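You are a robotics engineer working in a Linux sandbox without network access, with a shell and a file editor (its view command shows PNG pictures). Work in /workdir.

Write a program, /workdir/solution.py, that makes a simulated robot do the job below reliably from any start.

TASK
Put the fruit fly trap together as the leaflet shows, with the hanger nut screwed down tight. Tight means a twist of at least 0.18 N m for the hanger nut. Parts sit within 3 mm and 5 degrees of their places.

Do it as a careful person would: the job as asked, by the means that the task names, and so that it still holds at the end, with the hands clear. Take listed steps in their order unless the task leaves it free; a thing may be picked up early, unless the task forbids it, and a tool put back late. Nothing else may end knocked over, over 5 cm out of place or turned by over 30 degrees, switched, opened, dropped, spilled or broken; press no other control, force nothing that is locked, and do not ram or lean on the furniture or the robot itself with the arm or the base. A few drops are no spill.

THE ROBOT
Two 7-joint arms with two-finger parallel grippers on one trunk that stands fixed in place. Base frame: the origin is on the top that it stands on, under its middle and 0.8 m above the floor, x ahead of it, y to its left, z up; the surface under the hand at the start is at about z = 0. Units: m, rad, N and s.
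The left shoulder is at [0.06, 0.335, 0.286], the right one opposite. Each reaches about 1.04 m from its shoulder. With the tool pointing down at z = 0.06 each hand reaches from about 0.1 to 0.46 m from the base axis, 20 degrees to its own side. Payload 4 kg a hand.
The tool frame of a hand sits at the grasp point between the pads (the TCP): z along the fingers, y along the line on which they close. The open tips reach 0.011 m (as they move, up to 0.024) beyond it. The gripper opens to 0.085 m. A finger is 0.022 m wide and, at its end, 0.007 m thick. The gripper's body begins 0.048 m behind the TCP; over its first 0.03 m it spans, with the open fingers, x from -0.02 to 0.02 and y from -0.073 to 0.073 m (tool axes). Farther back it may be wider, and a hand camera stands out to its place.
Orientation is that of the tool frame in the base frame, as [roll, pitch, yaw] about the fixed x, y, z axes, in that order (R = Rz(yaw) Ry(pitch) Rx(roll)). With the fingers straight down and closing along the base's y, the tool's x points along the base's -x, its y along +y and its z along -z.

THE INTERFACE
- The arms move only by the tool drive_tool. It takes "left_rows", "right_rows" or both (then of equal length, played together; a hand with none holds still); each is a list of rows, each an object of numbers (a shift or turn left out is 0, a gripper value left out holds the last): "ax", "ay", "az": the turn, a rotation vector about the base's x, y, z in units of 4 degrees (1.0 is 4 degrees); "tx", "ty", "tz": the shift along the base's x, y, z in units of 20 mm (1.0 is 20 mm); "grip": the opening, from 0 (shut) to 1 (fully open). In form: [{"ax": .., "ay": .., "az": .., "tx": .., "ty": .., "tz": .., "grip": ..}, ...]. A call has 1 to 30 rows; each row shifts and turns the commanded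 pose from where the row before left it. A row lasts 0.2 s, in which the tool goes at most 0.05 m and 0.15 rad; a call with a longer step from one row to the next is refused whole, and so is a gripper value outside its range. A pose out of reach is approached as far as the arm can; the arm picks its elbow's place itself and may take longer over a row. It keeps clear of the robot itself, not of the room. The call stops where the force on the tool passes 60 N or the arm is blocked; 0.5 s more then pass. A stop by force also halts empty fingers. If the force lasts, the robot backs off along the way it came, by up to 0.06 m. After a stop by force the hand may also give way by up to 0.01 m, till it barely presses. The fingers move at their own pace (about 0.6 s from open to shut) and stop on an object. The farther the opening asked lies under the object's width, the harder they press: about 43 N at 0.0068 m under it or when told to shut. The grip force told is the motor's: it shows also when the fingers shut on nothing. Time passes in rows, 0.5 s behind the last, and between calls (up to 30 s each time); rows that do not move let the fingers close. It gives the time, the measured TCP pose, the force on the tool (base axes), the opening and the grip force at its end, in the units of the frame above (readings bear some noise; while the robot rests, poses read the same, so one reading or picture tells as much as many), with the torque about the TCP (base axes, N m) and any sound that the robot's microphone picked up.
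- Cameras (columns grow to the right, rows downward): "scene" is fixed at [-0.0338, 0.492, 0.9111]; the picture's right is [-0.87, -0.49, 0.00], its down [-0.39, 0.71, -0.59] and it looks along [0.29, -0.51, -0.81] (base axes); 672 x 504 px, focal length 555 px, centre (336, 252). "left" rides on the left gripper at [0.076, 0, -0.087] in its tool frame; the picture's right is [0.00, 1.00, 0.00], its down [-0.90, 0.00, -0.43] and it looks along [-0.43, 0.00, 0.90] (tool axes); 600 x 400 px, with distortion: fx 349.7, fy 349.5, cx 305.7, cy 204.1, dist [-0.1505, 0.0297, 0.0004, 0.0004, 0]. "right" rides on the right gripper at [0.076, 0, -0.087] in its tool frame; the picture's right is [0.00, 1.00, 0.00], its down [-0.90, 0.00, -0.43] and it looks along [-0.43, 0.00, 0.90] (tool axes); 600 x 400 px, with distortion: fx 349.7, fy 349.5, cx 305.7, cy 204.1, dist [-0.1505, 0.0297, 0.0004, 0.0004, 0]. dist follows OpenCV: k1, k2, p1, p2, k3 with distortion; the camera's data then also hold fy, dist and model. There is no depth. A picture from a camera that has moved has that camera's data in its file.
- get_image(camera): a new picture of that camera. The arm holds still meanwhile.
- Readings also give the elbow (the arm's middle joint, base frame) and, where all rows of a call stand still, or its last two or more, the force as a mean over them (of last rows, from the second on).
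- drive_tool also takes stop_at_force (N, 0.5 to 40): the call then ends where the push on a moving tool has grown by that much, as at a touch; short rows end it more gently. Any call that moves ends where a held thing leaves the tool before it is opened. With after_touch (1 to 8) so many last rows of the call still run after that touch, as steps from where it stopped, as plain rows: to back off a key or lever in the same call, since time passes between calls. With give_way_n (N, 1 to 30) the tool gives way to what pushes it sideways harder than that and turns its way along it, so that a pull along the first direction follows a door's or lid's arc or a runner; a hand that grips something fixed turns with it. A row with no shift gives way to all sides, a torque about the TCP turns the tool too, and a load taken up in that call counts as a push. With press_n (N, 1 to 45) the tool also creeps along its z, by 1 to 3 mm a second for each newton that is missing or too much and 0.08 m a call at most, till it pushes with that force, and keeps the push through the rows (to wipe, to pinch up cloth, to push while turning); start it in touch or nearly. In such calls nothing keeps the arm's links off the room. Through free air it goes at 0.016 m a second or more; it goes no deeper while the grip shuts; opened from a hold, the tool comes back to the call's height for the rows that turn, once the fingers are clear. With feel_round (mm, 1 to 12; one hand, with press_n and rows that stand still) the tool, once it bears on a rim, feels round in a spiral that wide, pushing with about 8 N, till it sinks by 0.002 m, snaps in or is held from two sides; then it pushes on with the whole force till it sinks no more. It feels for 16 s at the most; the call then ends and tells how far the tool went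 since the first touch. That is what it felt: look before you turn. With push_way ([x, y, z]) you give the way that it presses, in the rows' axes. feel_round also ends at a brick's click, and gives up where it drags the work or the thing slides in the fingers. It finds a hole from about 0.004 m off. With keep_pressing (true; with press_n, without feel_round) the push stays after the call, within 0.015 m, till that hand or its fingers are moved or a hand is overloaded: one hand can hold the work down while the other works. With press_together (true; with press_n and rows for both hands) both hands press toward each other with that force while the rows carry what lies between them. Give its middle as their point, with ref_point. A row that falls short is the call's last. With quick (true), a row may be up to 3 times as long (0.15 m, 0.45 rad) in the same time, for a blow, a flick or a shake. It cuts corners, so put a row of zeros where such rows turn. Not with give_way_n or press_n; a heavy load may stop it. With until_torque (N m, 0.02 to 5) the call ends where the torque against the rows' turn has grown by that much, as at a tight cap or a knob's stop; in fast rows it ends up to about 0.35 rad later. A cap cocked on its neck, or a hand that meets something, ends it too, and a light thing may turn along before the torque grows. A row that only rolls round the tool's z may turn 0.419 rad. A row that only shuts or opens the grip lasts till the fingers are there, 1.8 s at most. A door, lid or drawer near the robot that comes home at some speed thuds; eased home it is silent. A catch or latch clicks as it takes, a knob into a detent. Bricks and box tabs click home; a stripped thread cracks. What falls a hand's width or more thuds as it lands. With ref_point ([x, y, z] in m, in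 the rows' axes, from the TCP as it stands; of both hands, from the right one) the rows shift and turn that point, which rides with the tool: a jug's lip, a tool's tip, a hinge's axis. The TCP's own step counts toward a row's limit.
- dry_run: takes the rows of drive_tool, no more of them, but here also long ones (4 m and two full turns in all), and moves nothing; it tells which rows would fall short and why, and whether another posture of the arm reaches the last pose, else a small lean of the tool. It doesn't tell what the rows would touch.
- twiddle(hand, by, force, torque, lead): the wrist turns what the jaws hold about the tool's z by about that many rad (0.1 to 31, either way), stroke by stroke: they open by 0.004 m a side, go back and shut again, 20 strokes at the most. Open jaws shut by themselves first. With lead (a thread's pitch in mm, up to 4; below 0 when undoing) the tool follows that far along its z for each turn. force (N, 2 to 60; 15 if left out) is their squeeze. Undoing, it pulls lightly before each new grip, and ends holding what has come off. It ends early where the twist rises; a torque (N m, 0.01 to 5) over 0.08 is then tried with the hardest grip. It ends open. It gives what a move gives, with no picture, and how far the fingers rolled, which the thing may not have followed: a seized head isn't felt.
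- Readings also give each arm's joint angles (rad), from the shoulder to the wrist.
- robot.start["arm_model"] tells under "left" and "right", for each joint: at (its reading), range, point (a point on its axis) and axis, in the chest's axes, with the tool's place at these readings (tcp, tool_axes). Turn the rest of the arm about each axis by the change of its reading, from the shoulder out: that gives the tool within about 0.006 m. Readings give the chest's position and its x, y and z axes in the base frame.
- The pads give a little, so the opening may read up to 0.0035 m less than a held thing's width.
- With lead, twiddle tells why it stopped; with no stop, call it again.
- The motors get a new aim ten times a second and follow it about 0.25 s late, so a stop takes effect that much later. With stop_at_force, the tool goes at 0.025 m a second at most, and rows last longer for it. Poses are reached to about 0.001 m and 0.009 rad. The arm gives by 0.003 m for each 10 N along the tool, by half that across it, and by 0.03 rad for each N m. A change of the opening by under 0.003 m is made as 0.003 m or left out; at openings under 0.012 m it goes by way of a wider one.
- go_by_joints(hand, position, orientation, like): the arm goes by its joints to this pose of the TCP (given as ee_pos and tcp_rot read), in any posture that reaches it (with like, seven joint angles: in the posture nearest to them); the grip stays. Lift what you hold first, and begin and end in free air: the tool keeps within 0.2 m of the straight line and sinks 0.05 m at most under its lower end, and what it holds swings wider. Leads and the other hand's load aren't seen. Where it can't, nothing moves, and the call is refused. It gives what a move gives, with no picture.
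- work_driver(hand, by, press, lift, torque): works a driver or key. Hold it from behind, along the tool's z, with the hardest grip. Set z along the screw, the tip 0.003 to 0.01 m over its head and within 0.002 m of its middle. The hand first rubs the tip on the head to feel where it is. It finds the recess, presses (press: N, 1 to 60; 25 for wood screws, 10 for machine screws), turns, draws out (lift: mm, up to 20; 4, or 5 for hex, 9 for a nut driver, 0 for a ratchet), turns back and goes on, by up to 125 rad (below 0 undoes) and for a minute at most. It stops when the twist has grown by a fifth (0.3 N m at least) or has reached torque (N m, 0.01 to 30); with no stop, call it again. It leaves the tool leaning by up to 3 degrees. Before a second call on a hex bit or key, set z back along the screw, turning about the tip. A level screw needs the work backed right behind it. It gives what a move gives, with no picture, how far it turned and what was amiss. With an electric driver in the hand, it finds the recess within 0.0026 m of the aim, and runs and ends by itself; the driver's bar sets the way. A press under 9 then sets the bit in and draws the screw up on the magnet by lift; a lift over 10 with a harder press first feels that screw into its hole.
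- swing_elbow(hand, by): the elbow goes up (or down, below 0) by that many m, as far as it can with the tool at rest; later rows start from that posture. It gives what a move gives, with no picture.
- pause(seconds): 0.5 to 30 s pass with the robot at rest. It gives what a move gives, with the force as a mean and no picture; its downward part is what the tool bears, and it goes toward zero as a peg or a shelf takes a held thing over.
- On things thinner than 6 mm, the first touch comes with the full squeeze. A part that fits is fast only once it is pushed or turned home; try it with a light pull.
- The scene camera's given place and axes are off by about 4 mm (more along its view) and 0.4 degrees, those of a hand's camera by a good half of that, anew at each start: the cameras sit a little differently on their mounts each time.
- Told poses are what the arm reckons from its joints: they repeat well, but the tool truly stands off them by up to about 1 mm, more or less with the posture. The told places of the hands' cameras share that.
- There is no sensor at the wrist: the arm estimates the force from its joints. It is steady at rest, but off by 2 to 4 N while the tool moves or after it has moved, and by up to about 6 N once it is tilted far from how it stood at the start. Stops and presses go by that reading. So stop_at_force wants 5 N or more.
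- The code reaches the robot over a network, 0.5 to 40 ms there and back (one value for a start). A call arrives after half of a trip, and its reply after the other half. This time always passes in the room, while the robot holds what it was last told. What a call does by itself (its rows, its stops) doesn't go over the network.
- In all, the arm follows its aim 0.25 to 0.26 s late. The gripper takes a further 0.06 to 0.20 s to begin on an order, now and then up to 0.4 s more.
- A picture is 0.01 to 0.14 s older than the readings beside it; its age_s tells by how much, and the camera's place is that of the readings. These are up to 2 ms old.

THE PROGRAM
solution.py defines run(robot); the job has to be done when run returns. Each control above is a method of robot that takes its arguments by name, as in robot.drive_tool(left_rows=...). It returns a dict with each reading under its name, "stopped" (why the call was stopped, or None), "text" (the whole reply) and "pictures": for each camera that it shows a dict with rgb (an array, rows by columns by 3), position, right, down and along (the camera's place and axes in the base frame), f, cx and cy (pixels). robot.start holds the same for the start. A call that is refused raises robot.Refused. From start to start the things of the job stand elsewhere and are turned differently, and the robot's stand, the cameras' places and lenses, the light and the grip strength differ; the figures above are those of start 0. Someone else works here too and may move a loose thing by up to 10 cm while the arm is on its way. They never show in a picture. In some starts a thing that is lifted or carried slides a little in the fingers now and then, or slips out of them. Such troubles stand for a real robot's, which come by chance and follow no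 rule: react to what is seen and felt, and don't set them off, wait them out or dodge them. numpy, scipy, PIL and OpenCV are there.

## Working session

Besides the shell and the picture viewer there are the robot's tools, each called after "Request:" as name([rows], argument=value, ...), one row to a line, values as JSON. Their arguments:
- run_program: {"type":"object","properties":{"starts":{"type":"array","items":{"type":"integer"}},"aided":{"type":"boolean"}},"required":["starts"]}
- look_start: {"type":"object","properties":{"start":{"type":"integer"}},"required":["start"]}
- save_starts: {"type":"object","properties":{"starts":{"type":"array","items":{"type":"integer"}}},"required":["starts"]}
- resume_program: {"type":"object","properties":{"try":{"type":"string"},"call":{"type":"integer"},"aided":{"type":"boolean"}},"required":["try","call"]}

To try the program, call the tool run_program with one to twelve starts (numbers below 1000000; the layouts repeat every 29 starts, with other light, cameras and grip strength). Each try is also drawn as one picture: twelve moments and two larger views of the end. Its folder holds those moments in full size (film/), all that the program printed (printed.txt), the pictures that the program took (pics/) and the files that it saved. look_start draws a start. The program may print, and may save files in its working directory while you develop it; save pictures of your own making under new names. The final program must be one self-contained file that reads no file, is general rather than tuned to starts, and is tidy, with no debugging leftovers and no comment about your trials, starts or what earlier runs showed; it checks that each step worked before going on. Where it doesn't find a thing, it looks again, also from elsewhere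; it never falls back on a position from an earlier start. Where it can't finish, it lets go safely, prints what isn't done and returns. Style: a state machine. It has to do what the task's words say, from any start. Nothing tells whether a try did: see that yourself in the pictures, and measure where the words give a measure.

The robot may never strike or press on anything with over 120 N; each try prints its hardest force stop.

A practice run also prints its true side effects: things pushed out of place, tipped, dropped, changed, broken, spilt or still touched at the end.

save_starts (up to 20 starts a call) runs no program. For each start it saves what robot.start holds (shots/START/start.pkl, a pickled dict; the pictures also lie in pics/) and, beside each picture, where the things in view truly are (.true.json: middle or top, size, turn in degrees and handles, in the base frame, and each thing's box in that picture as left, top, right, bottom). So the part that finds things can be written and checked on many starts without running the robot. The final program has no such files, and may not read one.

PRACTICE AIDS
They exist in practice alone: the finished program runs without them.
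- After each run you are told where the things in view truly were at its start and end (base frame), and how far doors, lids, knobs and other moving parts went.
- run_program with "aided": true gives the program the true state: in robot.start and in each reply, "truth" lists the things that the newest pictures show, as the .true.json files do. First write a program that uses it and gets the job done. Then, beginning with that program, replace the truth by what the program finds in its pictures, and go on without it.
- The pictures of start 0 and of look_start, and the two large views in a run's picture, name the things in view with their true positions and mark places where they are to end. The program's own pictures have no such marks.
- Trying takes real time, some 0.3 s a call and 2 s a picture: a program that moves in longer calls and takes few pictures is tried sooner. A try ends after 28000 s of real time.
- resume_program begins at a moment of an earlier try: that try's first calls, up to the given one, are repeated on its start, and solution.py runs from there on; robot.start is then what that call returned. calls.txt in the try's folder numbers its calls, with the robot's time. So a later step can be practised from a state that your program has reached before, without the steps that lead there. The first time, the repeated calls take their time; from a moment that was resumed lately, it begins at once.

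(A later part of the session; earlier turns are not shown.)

```bash
cd /workdir && cat src/c_vision.py src/d_find.py
```

```text
# ---------------------------------------------------------------- seeing

# A finger as boxes: half thickness, from and to outward of its pad, from and to behind its tip.
FINGER_BOXES = np.array([(12, -0.5, 9.5, 45, -1.5), (12, 0, 16, 45, 10), (15, 0, 25, 62, 37), (12, 15, 38, 90, 45),
                         (12, 30, 58, 95, 52), (21, -1, 22, 95, 52)]) * MM


def told_camera(picture):
    return Pose(np.array(picture["position"]), np.column_stack([picture[k] for k in ("right", "down", "along")]))


class Sight:
    """What a hand's camera takes in from one place, with its own fingers in the way."""

    def __init__(self, picture, camera, hand, opening):
        self.picture, self.camera, self.hand, self.opening = picture, camera, hand, opening
        self.focal = np.array([picture["f"], picture.get("fy", picture["f"])])
        self.centre = np.array([picture["cx"], picture["cy"]]) - 0.5
        self.lens = np.array(picture.get("dist", np.zeros(5)), float)
        self.size = np.array(picture["rgb"].shape[1::-1])
        self.hidden = np.zeros(self.size[::-1], np.uint8)

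    def without(self, things):
        """The same sight, less the parts of the picture that these (shape, pose) pairs cover."""
        rest = copy.copy(self)
        rest.hidden = self.hidden.copy()
        for shape, pose in things:
            pixels = self.project(pose.place(shape.ring_points)).astype(np.int32)
            for section in np.unique(shape.ring_section[shape.ring_material != MATERIALS.index("clear")]):
                hull = cv2.convexHull(pixels[shape.ring_section == section])
                cv2.fillConvexPoly(rest.hidden, hull, 1)
                cv2.polylines(rest.hidden, [hull], True, 1, 8)
        return rest

    def project(self, points):
        seen = (points - self.camera.p) @ self.camera.R
        x, y = np.moveaxis(seen[..., :2] / np.maximum(seen[..., 2:], 0.01), -1, 0)
        k1, k2, p1, p2, k3 = self.lens
        r2 = np.minimum(x * x + y * y, 2.0)
        gain = 1 + r2 * (k1 + r2 * (k2 + r2 * k3))
        bent = [x * gain + 2 * p1 * x * y + p2 * (r2 + 2 * x * x), y * gain + p1 * (r2 + 2 * y * y) + 2 * p2 * x * y]
        return np.stack(bent, -1) * self.focal + self.centre

    def shows(self, points):
        """Which points lie in the picture and not behind a finger."""
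        pixels = self.project(points)
        seen = ((pixels > 4) & (pixels < self.size - 5)).all(-1) & (sample(self.hidden, pixels) == 0)
        eye, ends = (self.camera.p - self.hand.p) @ self.hand.R, (points - self.hand.p) @ self.hand.R
        half, tip = self.opening / 2, fingertip(self.opening)
        for side in (-1, 1):
            for thick, inner, outer, back, front in FINGER_BOXES:
                box = np.array([(-thick, side * (half + inner), tip - back), (thick, side * (half + outer), tip - front)])
                with np.errstate(divide="ignore", invalid="ignore"):
                    a, b = ((corner - eye) / (ends - eye) for corner in box)
                seen &= np.minimum(a, b).max(-1) > np.minimum(np.maximum(a, b).min(-1), 1.05)
        return seen

    def edges_of(self, shape, pose):
        """The shape's visible edge points, their normals in the picture and the tints across them."""
        outline = shape.outline((self.camera.p - pose.p) @ pose.R)
        points = pose.place(outline.points)
        seen = self.shows(points)
        along = unit(self.project(points + 1e-4 * outline.tangents @ pose.R.T) - self.project(points))
        return outline.points[seen], (along[:, ::-1] * (-1, 1))[seen], outline.tints[seen]


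class View(Sight):
    """A sight with its picture."""

    def __init__(self, picture, camera, hand, opening):
        super().__init__(picture, camera, hand, opening)
        rgb = picture["rgb"].astype(np.float32)
        cast = np.median((rgb[::4, ::4] + 1) / (rgb[::4, ::4].mean(2, keepdims=True) + 1), axis=(0, 1))
        self.smooth = cv2.GaussianBlur(rgb / np.clip(cast, 0.9, 1.1), (0, 0), 0.7)
        self.lifted = 20 * np.sqrt(self.smooth + 5)

    def contrast(self, pixels, normals, tints, reach):
        """The expected kind of colour step across each edge point, in grey levels."""
        a, b = (sample(self.lifted, pixels + s * reach * normals) for s in (-1, 1))
        step = b - a
        plain = 0.6 * np.linalg.norm(step, axis=-1)
        return np.where(tints.any(-1), np.maximum((step * tints).sum(-1), 0), plain)


def sample(image, pixels):
    grid = pixels.reshape(-1, pixels.shape[-2], 2).astype(np.float32)
    values = cv2.remap(image, grid, None, cv2.INTER_LINEAR, borderMode=cv2.BORDER_REPLICATE)
    return values.reshape(pixels.shape[:-1] + image.shape[2:])


def strength(contrast):
    return contrast ** 2 / (contrast ** 2 + 7.0 ** 2)


def nearest_edges(view, pixels, normals, tints, spread):
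    """Along each normal, the distance to the likeliest edge and that edge's strength."""
    offsets = np.arange(-2.5 * spread - 1, 2.5 * spread + 1.01, 0.5)
    line = pixels[:, None] + offsets[:, None] * normals[:, None]
    sideways = (normals[:, ::-1] * (-1, 1))[:, None]
    profile = sum(view.contrast(line + s * sideways, normals[:, None], tints[:, None], 0.9) for s in (-1, 0, 1)) / 3
    before, here, after = profile[:, :-2], profile[:, 1:-1], profile[:, 2:]
    merit = np.sqrt(here) * ((here >= before) & (here > after)) * np.exp(-0.5 * (offsets[1:-1] / spread) ** 2)
    best = np.arange(len(pixels)), merit.argmax(1)
    fraction = 0.25 * (before - after)[best] / np.minimum((before - 2 * here + after)[best], -1e-6)
    return offsets[1:-1][best[1]] + np.clip(fraction, -0.25, 0.25), strength(here[best]) * (merit[best] > 0)


# support: the share of the outline that has an edge under it.  evidence: also grows with the
# outline's length.  mount: how the camera sits off its told place, where that was left free.
Fit = namedtuple("Fit", "pose support evidence mount", defaults=(None,))
NOTHING = Fit(None, 0.0, -np.inf)


def fit(views, shape, pose, slack, frame=np.eye(3), spreads=(4, 3, 2, 1.5, 1, 1)):
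    """Moves the pose till the outline lies on the pictures' edges.

    slack gives how far it may be off: three shifts (m) and three turns (degrees) in `frame`,
    and after them, to calibrate the camera, the same for its mount.
    """
    scale = np.reshape(slack, (-1, 2, 3)) * [[1], [math.pi / 180]]
    count, pivot = scale.size, pose.at(shape.height / 2)

    def moved(change):
        (shift, spin), *mount = scale * change.reshape(scale.shape)
        spin = turn(frame @ spin)
        return (Pose(pivot + frame @ shift + spin @ (pose.p - pivot), spin @ pose.R),
                *(Pose(shift, turn(spin)) for shift, spin in mount))

    def apparent(view, poses, mounts=None):
        return poses if mounts is None else view.camera @ (view.camera @ mounts).inverse() @ poses

    change = np.zeros(count)
    for spread in spreads:
        found = []
        trials = [stacked(poses) for poses in zip(*map(moved, change + 0.01 * np.eye(count + 1, count, -1)))]
        for view in views:
            poses = apparent(view, *trials)
            points, normals, tints = view.edges_of(shape, poses.pick(0))
            if len(points):
                pixels = view.project(poses.place(points))
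                slopes = ((pixels[1:] - pixels[0]) * normals).sum(-1).T / 0.01
                found.append(np.column_stack([*nearest_edges(view, pixels[0], normals, tints, spread),
                                              np.where(tints.any(1), 1.0, 0.5), slopes]))
        if sum(map(len, found)) < 15:
            return NOTHING._replace(pose=pose)
        found = np.vstack(found)
        (offsets, strengths, worth), slopes = found[:, :3].T, found[:, 3:]
        step = np.zeros(count)
        for _ in range(4):
            agree = strengths * worth / (1 + ((offsets - slopes @ step) / (0.6 * spread)) ** 2) ** 2
            weighted = slopes.T * agree * 300 * len(views) / worth.sum() / spread
            step = np.linalg.solve(weighted @ slopes + np.eye(count), weighted @ offsets - change)
        change += step
    backed = strengths * np.exp(-0.5 * (offsets - slopes @ step) ** 2)
    best, *mount = moved(change)
    return Fit(best, np.average(backed, weights=worth), worth @ (backed - 0.3), *mount)


# ---------------------------------------------------------------- finding

CELL = 0.0015


def shift_grid(across, step, axes=np.eye(3)[:2]):
    line = np.arange(-math.ceil(across / step), math.ceil(across / step) + 1) * step
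    return np.stack(np.meshgrid(line, line), -1).reshape(-1, 2) @ axes


def scan(views, shape, pose, across, axes=np.eye(3)[:2]):
    """The best of the places near this pose, the turn left as it is."""
    pixel = min(np.linalg.norm(pose.p - view.camera.p) / view.focal[0] for view in views)
    shifts, supports = shift_grid(across, 2.2 * pixel, axes), []
    for view in views:
        points, normals, tints = view.edges_of(shape, pose)
        if len(points) >= 15:
            thinned = slice(None, None, len(points) // 200 + 1)
            pixels = view.project(pose.place(points[thinned]) + shifts[:, None])
            contrast = view.contrast(pixels, normals[thinned], tints[thinned], 1.5)
            supports.append(np.average(strength(contrast / 2), 1, np.where(tints[thinned].any(1), 1.0, 0.5)))
    if not supports:
        return NOTHING._replace(pose=pose)
    support = np.mean(supports, 0)
    return Fit(pose.shifted(shifts[support.argmax()]), support.max(), 0.0)


def ring_kernel(inner, outer):
    reach = math.ceil(outer / CELL)
    x, y = np.mgrid[-reach:reach + 1, -reach:reach + 1] * CELL
    ring = (np.hypot(x, y) >= inner) & (np.hypot(x, y) <= outer)
    return (ring / ring.sum()).astype(np.float32), np.arctan2(y, x).astype(np.float32)


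def cue_map(rgb, seen, cue):
    """How much each cell of a picture from straight above looks like the middle of a part."""
    grey = rgb.mean(2)
    if cue.kind == "rings":
        dx, dy = (cv2.Sobel(grey, cv2.CV_32F, *order, scale=0.25) for order in ((0, 1), (1, 0)))
        edge, way = strength(np.hypot(dx, dy)) * seen, 2 * np.arctan2(dy, dx)
        ring, bearing = ring_kernel(cue.inner, cue.outer)
        return 2 * sum(cv2.filter2D(edge * wave(way), -1, ring * wave(2 * bearing)) for wave in (np.cos, np.sin))
    if cue.kind == "haze":
        green = np.log((rgb[..., 1] + 10) / (rgb[..., 0] + 10))
        green = np.clip((green - np.median(green[seen > 0.5]) if (seen > 0.5).any() else 0 * green) / 0.04, -0.5, 1) * seen
        inside, round_it = (cv2.filter2D(green, -1, ring_kernel(*radii)[0]) for radii in ((0, cue.inner), (0.8 * cue.outer, cue.outer)))
        return inside - round_it
    if cue.kind == "dark":
        level = np.log(grey + 10)
        disc = (ring_kernel(0, 1.5 * cue.outer)[0] > 0).astype(np.uint8)
        likely = np.clip(cv2.morphologyEx(level, cv2.MORPH_BLACKHAT, disc) / 0.7, 0, 1.3)
    else:
        chroma = rgb - grey[..., None]
        hue = unit(chroma) @ unit(np.array(TINTS[cue.kind]) - np.mean(TINTS[cue.kind]))
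        likely = np.clip((hue - 0.75) / 0.15, 0, 1) * np.clip(np.linalg.norm(chroma, axis=2) / (grey + 30) / 0.12 - 0.5, 0, 1)
    return cv2.GaussianBlur((likely * seen).astype(np.float32), (0, 0), 0.5 * cue.outer / CELL)


def likely_places(views, cue, bench, low, high):
    """A few places between these corners where the cue is strongest."""
    xs, ys = (np.arange(a - 0.04, b + 0.04, CELL) for a, b in zip(low, high))
    cells = np.stack(np.meshgrid(xs, ys, [BOARD_TOP + cue.level], indexing="ij"), -1)[:, :, 0]
    seen = [cv2.resize(view.shows(cells[::3, ::3]).astype(np.float32), cells.shape[1::-1]) for view in views]
    heat = sum(cue_map(sample(view.smooth, view.project(cells)), mask, cue) for view, mask in zip(views, seen))
    heat /= np.maximum(cv2.GaussianBlur(sum(seen), (0, 0), 0.5 * cue.outer / CELL), 1)
    peaks = (heat == cv2.dilate(heat, np.ones((15, 15)))) & (heat > 0.2)
    peaks &= ((cells[..., :2] > low) & (cells[..., :2] < high)).all(-1)
    peaks[peaks] = bench.may_hold(cells[peaks])
    order = np.argsort(-heat[peaks])[:4]
    return cells[peaks][order[heat[peaks][order] > 0.5 * heat[peaks].max(initial=0)]]


def resting(shape, axes, xy, level):
    """The pose in which a shape with these axes rests on the level, its middle over xy."""
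    middle = axes[:, 2] * shape.height / 2
    return Pose(np.r_[xy[:2] - middle[:2], level - (shape.ring_points @ axes[2]).min()], axes)


def settled(axes):
    """These axes, turned the short way till the z axis stands upright or lies level."""
    tilt = math.acos(np.clip(axes[2, 2], -1, 1))
    return turn(unit(np.cross(UP, axes[:, 2])) * (round(tilt / (math.pi / 2)) * math.pi / 2 - tilt)) @ axes


def resting_axes(part):
    """The ways in which a part may lie about."""
    for tilt in part.tilts:
        ends = 180 if part.two_ended and tilt == 90 else 360
        for bearing in range(0, ends, 15 if tilt == 90 else 30 if tilt > 90 else 45) if tilt % 180 else (0,):
            for spin in range(30, 181, 60 if tilt else 30) if part.shape.eye else (0,):
                yield euler("ZYZ", bearing, tilt, spin)


def measure(views, part, pose, bench):
    """Fits a part freely, and again on its foot or flank where it may well rest like that."""
    spin = 20 if part.shape.eye else 0.01
    tilt = 8 if len(part.tilts) > 1 else 0.3
    free = fit(views, part.shape, pose, (0.004, 0.004, 0.004, tilt, tilt, spin), pose.R)
    middle, now = free.pose.at(part.shape.height / 2), free.pose.tilt()
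    rest = 90 * round(now / 90)
    if abs(rest - now) > 20:
        return free
    rested = resting(part.shape, settled(free.pose.R), middle, bench.level(middle))
    if rest == 90:
        frame = np.column_stack([rested.R[:, 2], np.cross(UP, rested.R[:, 2]), UP])
        flat = fit(views, part.shape, rested, (0.004, 0.004, 0.0003, spin, 0.1, 8), frame)
    else:
        flat = fit(views, part.shape, rested, (0.004, 0.004, 0.0003, 0.01, 0.01, spin))
    return flat if flat.support > 0.8 * free.support else free


def examine(views, part, cue, place, bench):
    """The best account of the part at about this place, however it may lie."""
    views = [view for view in views if view.shows(place + shift_grid(part.shape.radius, 0.005)).mean() > 0.4]
    if not views:
        return NOTHING
    tried, ray = [], place - np.mean([view.camera.p for view in views], 0)
    for axes in resting_axes(part):
        pose = resting(part.shape, axes, place, bench.level(place))
        slip = ray * (pose.at(min(cue.level, part.shape.height))[2] - place[2]) / ray[2]
        tried.append(scan(views, part.shape, pose.shifted(slip * (1, 1, 0)), 0.014))
    chosen = [tried[0]] + sorted(tried[1:], key=lambda found: -found.support)[:6]
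    fits = [measure(views, part, found.pose, bench) for found in chosen]
    best = max(fits, key=lambda found: found.support * (1.1 if found.pose.tilt() % 90 < 1 or found.pose.tilt() % 90 > 89 else 1))
    share = max(view.shows(best.pose.place(part.shape.ring_points)).mean() for view in views)
    return best._replace(support=best.support * min(share / 0.7, 1) * (1 if len(views) > 1 else 0.85))


def search(views, part, bench, low, high):
    """The best account of the part anywhere between these corners."""
    fits = (examine(views, part, cue, place, bench) for cue in part.cues for place in likely_places(views, cue, bench, low, high))
    return max(fits, key=lambda found: found.support, default=NOTHING)


def on_the_rod(views, part, trap):
    """The best account of the part on its seat or stuck above it, the seat given the benefit of the doubt."""
    spins = range(0, 180, 30) if part.shape.eye else (0,)
    slack = (0.0007, 0.0007, 0.0015, 0.6, 0.6, 15 if part.shape.eye else 0.01)
    fits = [fit(views, part.shape, Pose(trap.at(part.seat + lift), euler("z", spin)), slack)
            for lift in (0, 0.006, 0.012) for spin in spins]
    return max(fits, key=lambda found: found.support * (1.15 if abs(found.pose.p - trap.at(part.seat))[2] < 0.003 else 1))


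def board_middle(views, guess):
    """Where the board's outline, dark against the bench, fits best near this guess."""
    middle, shifts = np.r_[guess[:2], BOARD_TOP], np.arange(-0.11, 0.11, 0.002)
    for axis in (0, 1):
        across, along = np.eye(3)[axis], np.eye(3)[1 - axis]
        lines = middle + np.linspace(-0.9, 0.9, 40)[:, None] * BOARD_HALF[1 - axis] * along + shifts[:, None, None] * across
        score = np.zeros(len(shifts))
        for view in views:
            for side in (-1, 1):
                inner, outer = (lines + side * (BOARD_HALF[axis] + gap) * across for gap in (-0.004, 0.004))
                dark, light = (np.log(sample(view.smooth, view.project(line)).mean(-1) + 10) for line in (inner, outer))
                score += (np.clip(light - dark, 0, 0.4) * view.shows(inner) * view.shows(outer)).sum(1)
        middle += across * np.average(shifts, weights=score >= 0.9 * score.max())
    return middle[:2]
```

```bash
cd /workdir && cat src/e_arm.py src/f_bench.py src/g_plan.py
```

```text
# ---------------------------------------------------------------- the arms

class Trouble(Exception):
    """A step did not come off."""


class Chain:
    """One arm's kinematics, worked out for many postures at once."""

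    def __init__(self, model, chest):
        self.rest, self.limits = np.array(model["at"]), np.array(model["range"])
        self.points, self.axes = np.array(model["point"]) + chest, unit(np.array(model["axis"]))
        self.tool = Pose(np.array(model["tcp"]) + chest, np.array(model["tool_axes"]).T)
        self.shoulder = np.r_[self.points[0, :2], self.points[1, 2]]
        self.upper, self.fore = (np.linalg.norm(self.points[i + 2] - self.points[i]) for i in (1, 3))
        self.hand = (self.tool.p - self.points[5]) @ self.tool.R[:, 2]
        self.sense = np.sign(self.axes[0, 2])

    def forward(self, joints):
        """The tool's poses, and the joints' points and axes."""
        frame, points, axes = Pose(np.zeros(3), np.eye(3)), [], []
        for point, axis, angle in zip(self.points, self.axes, (joints - self.rest).T):
            spin = turn(angle[:, None] * axis)
            frame = frame @ Pose(point - spin @ point, spin)
            points.append(frame.p + frame.R @ point)
            axes.append(frame.R @ axis)
        return frame @ self.tool, np.stack(points, 1), np.stack(axes, 1)

    def _guess(self, goals):
        """Postures with the elbow straight up over the line from shoulder to wrist."""
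        span = goals.at(-self.hand) - self.shoulder
        length = np.clip(np.linalg.norm(span, axis=1), 0.25, self.upper + self.fore - 0.01)
        bearing = np.arctan2(span[:, 1], span[:, 0])
        raised = np.arccos((self.upper ** 2 + length ** 2 - self.fore ** 2) / (2 * self.upper * length))
        joints = np.zeros((len(span), 7))
        joints[:, 0] = self.sense * bearing
        joints[:, 1] = np.arccos(unit(span)[:, 2]) - raised
        joints[:, 3] = np.arccos((length ** 2 - self.upper ** 2 - self.fore ** 2) / (2 * self.upper * self.fore))
        joints[:, 5] = 0.7
        heading = np.arctan2(goals.R[:, 0, 1], -goals.R[:, 1, 1])
        joints[:, 6] = self.sense * np.radians(wrapped(np.degrees(heading - bearing)))
        return joints

    def solve(self, goals, guess=None):
        """Postures for these tool poses, and the strain of each (inf where out of reach)."""
        joints = self._guess(goals) if guess is None else guess.copy()
        middle, half = self.limits.mean(1), np.diff(self.limits).ravel() / 2
        for iteration in range(36):
            tool, points, axes = self.forward(joints)
            miss = np.c_[goals.p - tool.p, 0.3 * turn_between(tool.R, goals.R)]
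            columns = np.concatenate([np.cross(axes, tool.p[:, None] - points), 0.3 * axes], 2)
            rows = np.swapaxes(columns, 1, 2)
            wish = -0.3 * ((joints - middle) / half) ** 7
            wish[:, :3] += 0.6 * np.cross(axes[:, :3], points[:, 3:4] - points[:, :3])[..., 2]
            wish *= iteration < 26
            left = miss[..., None] - rows @ wish[..., None]
            step = wish + (columns @ np.linalg.solve(rows @ columns + 2e-4 * np.eye(6), left))[..., 0]
            step *= np.minimum(1, 0.4 / np.abs(step).max(1, keepdims=True).clip(1e-9))
            joints = np.clip(joints + step, self.limits[:, 0] + 0.08, self.limits[:, 1] - 0.08)
        strain = (((joints - middle) / (0.92 * half)) ** 10).sum(1) + 10 * np.maximum(0.45 - points[:, 3, 2], 0)
        strain += 1.5 * np.exp(-(joints[:, 5] / 0.4) ** 2)
        return joints, np.where(np.linalg.norm(miss, axis=1) < 0.002, strain, np.inf)


class Arm:
    """One arm with its gripper and camera. `aim` is the pose last ordered, `pose` the one measured."""

    TRAVEL_HEIGHT = 0.265

    def __init__(self, robot, name):
        self.robot, self.name = robot, name
        self.chain = Chain(robot.start["arm_model"][name], np.array(robot.start["chest position"]))
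        self._read(robot.start)
        self.aim, self.mount_error = self.pose, Pose(np.zeros(3), np.eye(3))
        self.picture = robot.start["pictures"][name]
        self.mount = self.pose.inverse() @ told_camera(self.picture)
        self.side = np.sign(self.chain.shoulder[1])
        self.parking = Pose(np.array([0.1, 0.74 * self.side, 0.38]), hand_axes(0, 0))

    @property
    def parked(self):
        return np.linalg.norm(self.pose.p - self.parking.p) < 0.01

    def _read(self, reply):
        told = {key[len(self.name) + 1:]: value for key, value in reply.items() if key.startswith(self.name + "_")}
        self.pose = Pose(np.array(told["ee_pos"]), Rotation.from_euler("xyz", told["tcp_rot"]).as_matrix())
        self.joints, self.opening = np.array(told["joint angles"]), told["opening"]
        self.force, self.torque = np.array(told["contact_force"]), np.array(told["torque"])

    def drive(self, rows, **options):
        """Plays rows; tells why they were stopped, or None."""
        for first in range(0, len(rows), 30):
            reply = self.robot.drive_tool(**{self.name + "_rows": rows[first:first + 30]}, **options)
            self._read(reply)
            if reply["stopped"] or "press_n" in options:
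                self.aim = self.pose
            if reply["stopped"]:
                return reply["stopped"]
        return None

    def slide(self, *goals, step=0.04, **options):
        """Goes through the poses in straight lines, as far as it gets; tells why it was stopped, or None."""
        rows = []
        for goal in goals:
            shift, spin = goal.p - self.aim.p, turn_between(self.aim.R, goal.R)
            count = max(math.ceil(max(np.linalg.norm(shift) / step, np.linalg.norm(spin) / 0.13)), 1)
            rows += [row(shift / count, spin / count)] * count
            self.aim = goal
        stopped = self.drive(rows + [{}], **options)
        if not self.pose.near(self.aim, 0.003, 0.03):
            self.aim = self.pose
        return stopped

    def head_for(self, *goals, **options):
        """As slide, where nothing may get in the way."""
        stopped = self.slide(*goals, **options)
        if stopped:
            raise Trouble(f"the {self.name} arm was stopped: {stopped}")

    def reach(self, *goals, **options):
        """As head_for, where it has to get all the way."""
        self.head_for(*goals, **options)
        self.confirm(goals[-1])

    def confirm(self, goal):
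        if not self.pose.near(goal, 0.005, 0.05):
            raise Trouble(f"the {self.name} arm fell short of its goal")

    def creep(self, goal, step=0.005, force=6):
        """Goes slowly toward the pose till it touches something; tells whether it did."""
        touched = bool(self.slide(goal, step=step, stop_at_force=force))
        if not touched:
            self.confirm(goal)
        return touched

    def lower(self, distance, step=0.005):
        return self.creep(self.aim.shifted(-distance * UP), step)

    def twist(self, degrees, press, **options):
        """Turns clockwise about the vertical while pressing down; tells why it was stopped, or None."""
        count = math.ceil(degrees / 10)
        return self.drive([row(np.zeros(3), -math.radians(degrees / count) * UP)] * count + [{}], press_n=press, **options)

    def high(self, pose):
        return pose.shifted(np.maximum(self.TRAVEL_HEIGHT - pose.p[..., 2:], 0) * UP)

    def rise(self):
        if self.aim.p[2] < self.TRAVEL_HEIGHT - 0.005:
            self.head_for(self.high(self.aim), step=0.025)

    def swing(self, goal, posture):
        """Goes by the joints into this posture, or by rows that turn the hand the same way round."""
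        try:
            reply = self.robot.go_by_joints(hand=self.name, position=goal.p.tolist(), like=posture.tolist(),
                                            orientation=Rotation.from_matrix(goal.R).as_euler("xyz").tolist())
        except self.robot.Refused:
            share = np.linspace(0, 1, 9)[1:-1, None]
            swept = self.chain.forward(self.joints + share * (posture - self.joints))[0].R
            self.head_for(*map(Pose, self.aim.p + share * (goal.p - self.aim.p), swept), goal)
            return
        self._read(reply)
        self.aim = goal if np.linalg.norm(self.pose.p - goal.p) < 0.003 else self.pose
        if reply["stopped"]:
            raise Trouble(f"the {self.name} arm was stopped: {reply['stopped']}")

    def grip(self, opening):
        self.drive([{"grip": opening / OPEN}])

    def holds(self, grip):
        return -0.0035 < self.opening - grip.width < 0.0025

    def look(self):
        picture = self.robot.get_image(camera=self.name)["pictures"][self.name]
        return View(picture, told_camera(picture) @ self.mount_error, self.pose, self.opening)

    def would_see(self, hand, points):
        """The share of these points that the camera would show with the open hand in this pose."""
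        return Sight(self.picture, hand @ self.mount, hand, OPEN).shows(points).mean()

    def facing(self, target, height, axes, pixel):
        """The hand's pose at this height that puts the target at this place in the picture (in focal lengths)."""
        ray, start = axes @ self.mount.R @ np.r_[pixel, 1], target - axes @ self.mount.p
        return Pose(start + ray * (height - start[..., 2:]) / ray[..., 2:], axes)


def row(shift, spin):
    values = np.r_[shift / 0.02, np.degrees(spin) / 4]
    return dict(zip(("tx", "ty", "tz", "ax", "ay", "az"), values.tolist()))


# ---------------------------------------------------------------- the work place

BOARD_HALF, BOARD_TOP = np.array([0.095, 0.38]), 0.015
# Upright keep-out cylinders as (x, y, radius, bottom, top): the robot's own posts in the base frame,
# and what stands round the board (grow bag, plant, scoop, sack), from the board's middle.
POSTS = np.array([(0.06, 0.335, 0.056, 0, 0.4), (0.06, -0.335, 0.056, 0, 0.4), (0, 0, 0.07, 0, 1.0)])
ROUND_BOARD = np.array([(-0.156, 0.581, 0.162, 0, 0.02), (-0.156, 0.581, 0.167, 0.03, 0.1), (-0.156, 0.581, 0.172, 0.1, 0.25),
                        (0.265, 0.566, 0.18, 0, 0.55), (0.05, -0.5, 0.1, 0, 0.045),
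                        (0.37, -0.23, 0.2, 0, 0.22), (0.45, -0.25, 0.17, 0, 0.48)])


def hand_balls(opening):
    """Balls (x, y, z, radius) that fill the gripper, its camera and the wrist."""
    half, tip = opening / 2, fingertip(opening)
    pairs = [(x, half + 0.0035, tip - 0.0035, 0.0035) for x in (-0.0075, 0.0075)]
    pairs += [(x, half + 0.005, tip - 0.02, 0.006) for x in (-0.006, 0.006)]
    pairs += [(0, half + 0.013, tip - 0.042, 0.015), (0, half / 2 + 0.036, -0.05, 0.02), (0, 0.025, -0.075, 0.025),
              (0.081, 0.008, -0.097, 0.024), (0.055, 0.025, -0.155, 0.025)]
    singles = [(0, 0, -0.115, 0.04), (0.05, 0, -0.115, 0.02)] + [(0, 0, z, 0.056) for z in (-0.16, -0.21, -0.26, -0.31)]
    return np.array(pairs + [(x, -y, z, r) for x, y, z, r in pairs] + singles)


def columns_round(shape, pose):
    """Upright cylinders that enclose a posed shape."""
    points = pose.place(np.vstack([shape.ring_points, [0, 0, shape.height]]))
    found = []
    for top in np.unique(np.ceil(points[:, 2] / 0.004)) * 0.004:
        layer = points[points[:, 2] > top - 0.004, :2]
        middle = (layer.min(0) + layer.max(0)) / 2
        found.append((*middle, max(np.linalg.norm(layer - middle, axis=1).max(), 0.004), 0, top))
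    return np.array(found)


class Bench:
    """The board, and the room that the things on and round it leave for a hand."""

    def __init__(self):
        self.board = np.array([0.26, 0.08])
        self.things, self.decoys = {}, []

    def trap(self):
        return self.things[BASE.name][1]

    def on_rod(self, pose):
        return np.linalg.norm((pose.p - self.trap().p)[:2]) < 0.015

    def others(self, part):
        return [thing for name, thing in self.things.items() if name != part.name]

    def extent(self):
        """The corners of the area in which parts are looked for."""
        return np.array([0.02, self.board[1] - 0.52]), self.board + (BOARD_HALF[0] - 0.005, 0.52)

    def lookouts(self, side):
        """Spots to look at that cover one side of that area: two on the board, and two before it."""
        return self.board + np.array([(-0.03, 0.14), (-0.03, 0.33), (-0.14, 0.27), (-0.14, 0.05)]) * (1, side)

    def fixtures(self):
        return np.vstack([POSTS, ROUND_BOARD + np.r_[self.board, 0, 0, 0]])

    def may_hold(self, places):
        """Which of these places are neither taken by a fixture nor known to deceive."""
        barred = np.vstack([self.fixtures()[:, :3], *self.decoys])
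        return (np.linalg.norm(places[:, None, :2] - barred[:, :2], axis=-1) > barred[:, 2]).all(1)

    def level(self, xy):
        """The height of what bears a thing here."""
        return np.where((np.abs(xy[..., :2] - self.board) < BOARD_HALF).all(-1), BOARD_TOP, 0.0)

    def columns(self, without):
        loose = [columns_round(*thing) for name, thing in self.things.items() if name not in without]
        return np.vstack([self.fixtures(), *loose])

    def room(self, centres, radii, without=()):
        """The least gap between each set of balls and the things, the board and bench aside."""
        columns = self.columns(without)
        aside = np.linalg.norm(centres[..., None, :2] - columns[:, :2], axis=-1) - columns[:, 2]
        beyond = np.maximum(centres[..., None, 2] - columns[:, 4], columns[:, 3] - centres[..., None, 2])
        gaps = np.hypot(np.maximum(aside, 0), np.maximum(beyond, 0)).min(-1)
        leaflet = self.board[0] + BOARD_HALF[0] + np.maximum(0.7 * centres[..., 2] - 0.016, 0.008)
        return (np.minimum(gaps, 0.82 * (leaflet - centres[..., 0])) - radii).min(-1)

    def headroom(self, centres, radii):
        """The least gap between each set of balls and the board or the bench."""
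        aside = np.linalg.norm(np.maximum(np.abs(centres[..., :2] - self.board) - BOARD_HALF, 0), axis=-1)
        over_board = np.hypot(aside, np.maximum(centres[..., 2] - BOARD_TOP, 0))
        return (np.minimum(over_board, centres[..., 2]) - radii).min(-1)

    def cost(self, arm, hands, openings, without=(), overs=None):
        """How awkward each pose of the hand is; inf where it does not fit, or cannot be reached from the pose over it."""
        balls = np.unique(np.vstack([hand_balls(opening) for opening in openings]), axis=0)
        centres = hands.place(balls[:, :3])
        room = self.room(centres, balls[:, 3], without)
        if overs is not None:
            room = np.minimum(room, self.room(overs.place(balls[:, :3]), balls[:, 3], without))
        fits = (room > 0.002) & (self.headroom(centres, balls[:, 3]) > 0.001)
        cost = np.where(fits, 60 * np.maximum(0.025 - room, 0), np.inf)
        if fits.any():
            low, joints = hands.pick(fits), None
            rise = arm.high((overs or hands).pick(fits)).p - low.p
            shares = {0.0: 0.5, 0.4: 0.3, 1.0: 0.2} if rise.max() > 0.01 else {0.0: 1.0}
            for share, weight in shares.items():
                joints, strain = arm.chain.solve(low.shifted(share * rise), joints)
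                cost[fits] += weight * strain
        return cost


# ---------------------------------------------------------------- choosing poses

HEADINGS = np.arange(0, 360, 15)
SPINS = Rotation.from_euler("z", HEADINGS[:, None], degrees=True).as_matrix()
# Places in the picture (in focal lengths) where the trap shows past the fingers and their load,
# and the pairs of them that lie far enough apart to tell its distance.
CLEAR_PIXELS = np.array([(-0.45, 0.0), (-0.3, -0.22), (0.0, -0.3), (0.3, -0.22), (0.45, 0.0)])
PIXEL_PAIRS = np.array([(0, 4), (0, 3), (1, 4), (1, 3), (0, 2), (2, 4)])

# An arm and a pose of its hand; where a part is concerned, the grip and the part's pose in the hand.
Choice = namedtuple("Choice", "cost arm hand grip held", defaults=(None,) * 4)
NO_WAY = Choice(np.inf)


def cheapest(choices):
    return min(choices, key=lambda choice: choice.cost, default=NO_WAY)


def hovering(hands):
    """Where the hand waits before it goes in, and where it draws back to: above, and a little back along its fingers."""
    return hands.shifted(0.1 * UP - 0.03 * hands.R[..., 2] * (1, 1, 0))


def grip_frames(grip, spins):
    """The hand's poses in the part's frame, for these turns about the part's axis."""
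    axes = np.array([hand_axes(spin, grip.lean) for spin in spins]) @ euler("z", grip.roll)
    point = grip.height * UP + grip.aside * axes[..., 1]
    return Pose(point - (fingertip(grip.width) - grip.depth) * axes[..., 2], axes)


class Planner:
    """Weighs arms, grips and headings by reach and clearance, and shuns those that have failed."""

    def __init__(self, arms, bench):
        self.arms, self.bench, self.failures = arms, bench, []

    def best(self, arm, hands, grip=None, without=(), extra=0.0, overs=None):
        """The cheapest of these poses; staying with the same arm, on its side and turned as it is counts for it."""
        cost = self.bench.cost(arm, hands, (grip.width, grip.opening) if grip else (OPEN,), without, overs) + extra
        cost += 0.3 * arm.parked + 2 * np.maximum(-arm.side * hands.p[:, 1] - 0.1, 0)
        cost += 0.15 * np.linalg.norm(turn_between(arm.aim.R, hands.R), axis=1)
        for failed in self.failures:
            if failed.arm is arm:
                cost += 3 * hands.near(failed.hand, 0.04, 0.5)
        return Choice(cost.min(), arm, hands.pick(cost.argmin()), grip)

    def route(self, arm, goal, over, load):
        """Stations (pose, posture) to a place over the goal, with the swings between them clear of everything."""
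        chain = arm.chain
        end = chain.solve(stacked([over]), chain.solve(stacked([goal]))[0])[0][0]
        halfway = chain.forward((arm.joints + end)[None] / 2)[0].pick(0)
        straight = (arm.aim.p + over.p) / 2
        places = (halfway.p, straight, (straight + np.r_[self.bench.board, straight[2]]) / 2)
        vias = [Pose(place + rise * UP, halfway.R) for place in places for rise in (0, 0.05, 0.1)]
        postures, strains = chain.solve(stacked(vias), np.tile((arm.joints + end) / 2, (len(vias), 1)))
        balls = np.vstack([hand_balls(arm.opening), np.c_[load, np.zeros(len(load))]])

        def merit(stations):
            joints = np.array([arm.joints] + [posture for _, posture in stations])
            centres = chain.forward(np.linspace(joints[:-1], joints[1:], 12).reshape(-1, 7))[0].place(balls[:, :3])
            over_rod = (centres[..., 2] - balls[:, 3]).min() - BOARD_TOP - BASE.shape.height
            room = min(self.bench.room(centres, balls[:, 3]).min(), over_rod, 0.025)
            return room - 0.003 * len(stations) - 0.002 * np.abs(np.diff(joints, axis=0)).max(1).sum()

        detours = [[(via, posture)] for via, posture, strain in zip(vias, postures, strains) if strain < np.inf]
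        return max((stations + [(over, end)] for stations in [[]] + detours), key=merit)

    def vantage(self, arm, target, height, lean, headings=HEADINGS):
        """A pose at this height from which the camera has the target before it."""
        axes = np.array([hand_axes(heading, lean) for heading in headings])
        return self.best(arm, arm.facing(target, height, axes, (0.0, -0.1)))

    def close_ups(self, arm, hover, points):
        """Up to two poses round this one, well apart, from which the camera has all the points in view."""
        shifts = np.vstack([np.zeros(3), 0.05 * SPINS[::3, :, 0] + 0.02 * UP, 0.09 * SPINS[::3, :, 0] + 0.03 * UP])
        hands = Pose(hover.p + shifts, np.array([hover.R] * len(shifts)))
        cost = self.bench.cost(arm, hands, (OPEN,)) + 10 * np.linalg.norm(shifts, axis=1)
        cost += [10 * (1 - arm.would_see(hand, points)) for hand in map(Pose, *hands)]
        first = cost.argmin()
        second = np.where(np.linalg.norm(shifts - shifts[first], axis=1) > 0.045, cost, np.inf)
        return [hands.pick(costs.argmin()) for costs in (cost, second) if costs.min() < np.inf]

    def viewing(self, arm, axes):
        """For each of these turns of the hand, the cost and the places of the best two looks at the trap."""
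        hands = [arm.facing(self.bench.trap().at(0.06), arm.TRAVEL_HEIGHT, axes, pixel) for pixel in CLEAR_PIXELS]
        costs = np.array([self.bench.cost(arm, poses, (OPEN,)) for poses in hands])[PIXEL_PAIRS].mean(1) / 2
        costs += 0.1 * np.arange(len(PIXEL_PAIRS))[:, None]
        return costs.min(0), stacked(hands).p[PIXEL_PAIRS[costs.argmin(0)], np.arange(len(axes))[:, None]]

    def at_rod(self, arm, part, grip, held):
        """The hand's pose with the part on its seat."""
        hands = Pose(self.bench.trap().at(part.seat + part.short), SPINS) @ held.inverse()
        return self.best(arm, hands, grip, (BASE.name, part.name), self.viewing(arm, hands.R)[0])._replace(held=held)

    def grasp(self, arm, part, pose, grip):
        """The best way to put this grip on the part, with the jaws closing about level."""
        by_eye = part.shape.eye and grip in part.grips
        spins = (0, 180) if by_eye else HEADINGS + math.degrees(math.atan2(pose.R[2, 1], pose.R[2, 0])) * (pose.tilt() > 2)
        hands = pose @ grip_frames(grip, spins)
        hands = hands.pick((np.abs(hands.R[:, 2, 1]) < 0.3) & (hands.R[:, 2, 2] < 0))
        if not len(hands.p):
            return NO_WAY
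        without = (part.name, BASE.name) if self.bench.on_rod(pose) and grip in part.grips else (part.name,)
        choice = self.best(arm, hands, grip, without, 4 * np.abs(hands.R[:, 2, 1]), hovering(hands))
        return choice._replace(held=choice.hand.inverse() @ pose)

    def pickup(self, part, pose, like=None):
        """The best grasp: one that leads straight onto the rod, else one to set the part down anew.

        With `like`, only the arm and the grip of that choice are weighed.
        """
        ends = [pose] + [pose @ Pose(part.shape.height * UP, euler("x", 180))] * part.two_ended
        best = NO_WAY
        arms, options = ([like.arm], [like.grip]) if like else (self.arms, part.grips + part.handling)
        for grip in options:
            detour = 0 if grip in part.grips else 4 if -40 < grip.lean < 70 else 8
            for arm, end in ((arm, end) for arm in arms for end in ends if detour < best.cost):
                choice = self.grasp(arm, part, end, grip)
                if choice.cost < best.cost:
                    onward = detour or self.at_rod(arm, part, grip, choice.held).cost
                    best = cheapest([best, choice._replace(cost=choice.cost + (onward if onward < np.inf else 4))])
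        return best

    def free_spots(self, part):
        """Some places on the board with room for the part, well apart from each other."""
        spots = self.bench.board + shift_grid(0.3, 0.025, np.eye(2))
        spots = spots[(np.abs(spots - self.bench.board) < BOARD_HALF - part.shape.radius - 0.02).all(1)]
        centres = np.c_[spots, np.full(len(spots), BOARD_TOP)][:, None]
        room = self.bench.room(centres, part.shape.radius, (part.name,))
        chosen = []
        for index in np.argsort(0.1 * np.abs(spots[:, 1]) - np.minimum(room, 0.07)):
            if room[index] > 0.015 and all(np.linalg.norm(spots[index] - other) > 0.07 for other in chosen):
                chosen.append(spots[index])
        return chosen[:5]

    def set_down(self, arm, part, grip, held):
        """Where and how to set the part down so that it is handier afterwards."""
        options = []
        for axes in (settled(hand_axes(0, grip.lean + change) @ held.R) for change in (0, -90, 90)):
            lying = axes[2, 2] < 0.5
            if axes[2, 2] < -0.5 or (lying and 90 not in part.tilts):
                continue
            for spot in self.free_spots(part):
                hands = stacked([resting(part.shape, turned, spot, BOARD_TOP) for turned in SPINS @ axes]) @ held.inverse()
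                extra = 3 * lying + np.linalg.norm(spot - arm.pose.p[:2])
                for quarter in map(hands.pick, np.arange(len(SPINS)).reshape(4 if lying else 1, -1)):
                    options.append(self.best(arm, quarter, grip, (part.name,), extra, hovering(quarter)))
        options = sorted((choice for choice in options if choice.cost < np.inf), key=lambda choice: choice.cost)
        return cheapest(choice._replace(cost=choice.cost + self.pickup(part, choice.hand @ held).cost) for choice in options[:6])
```

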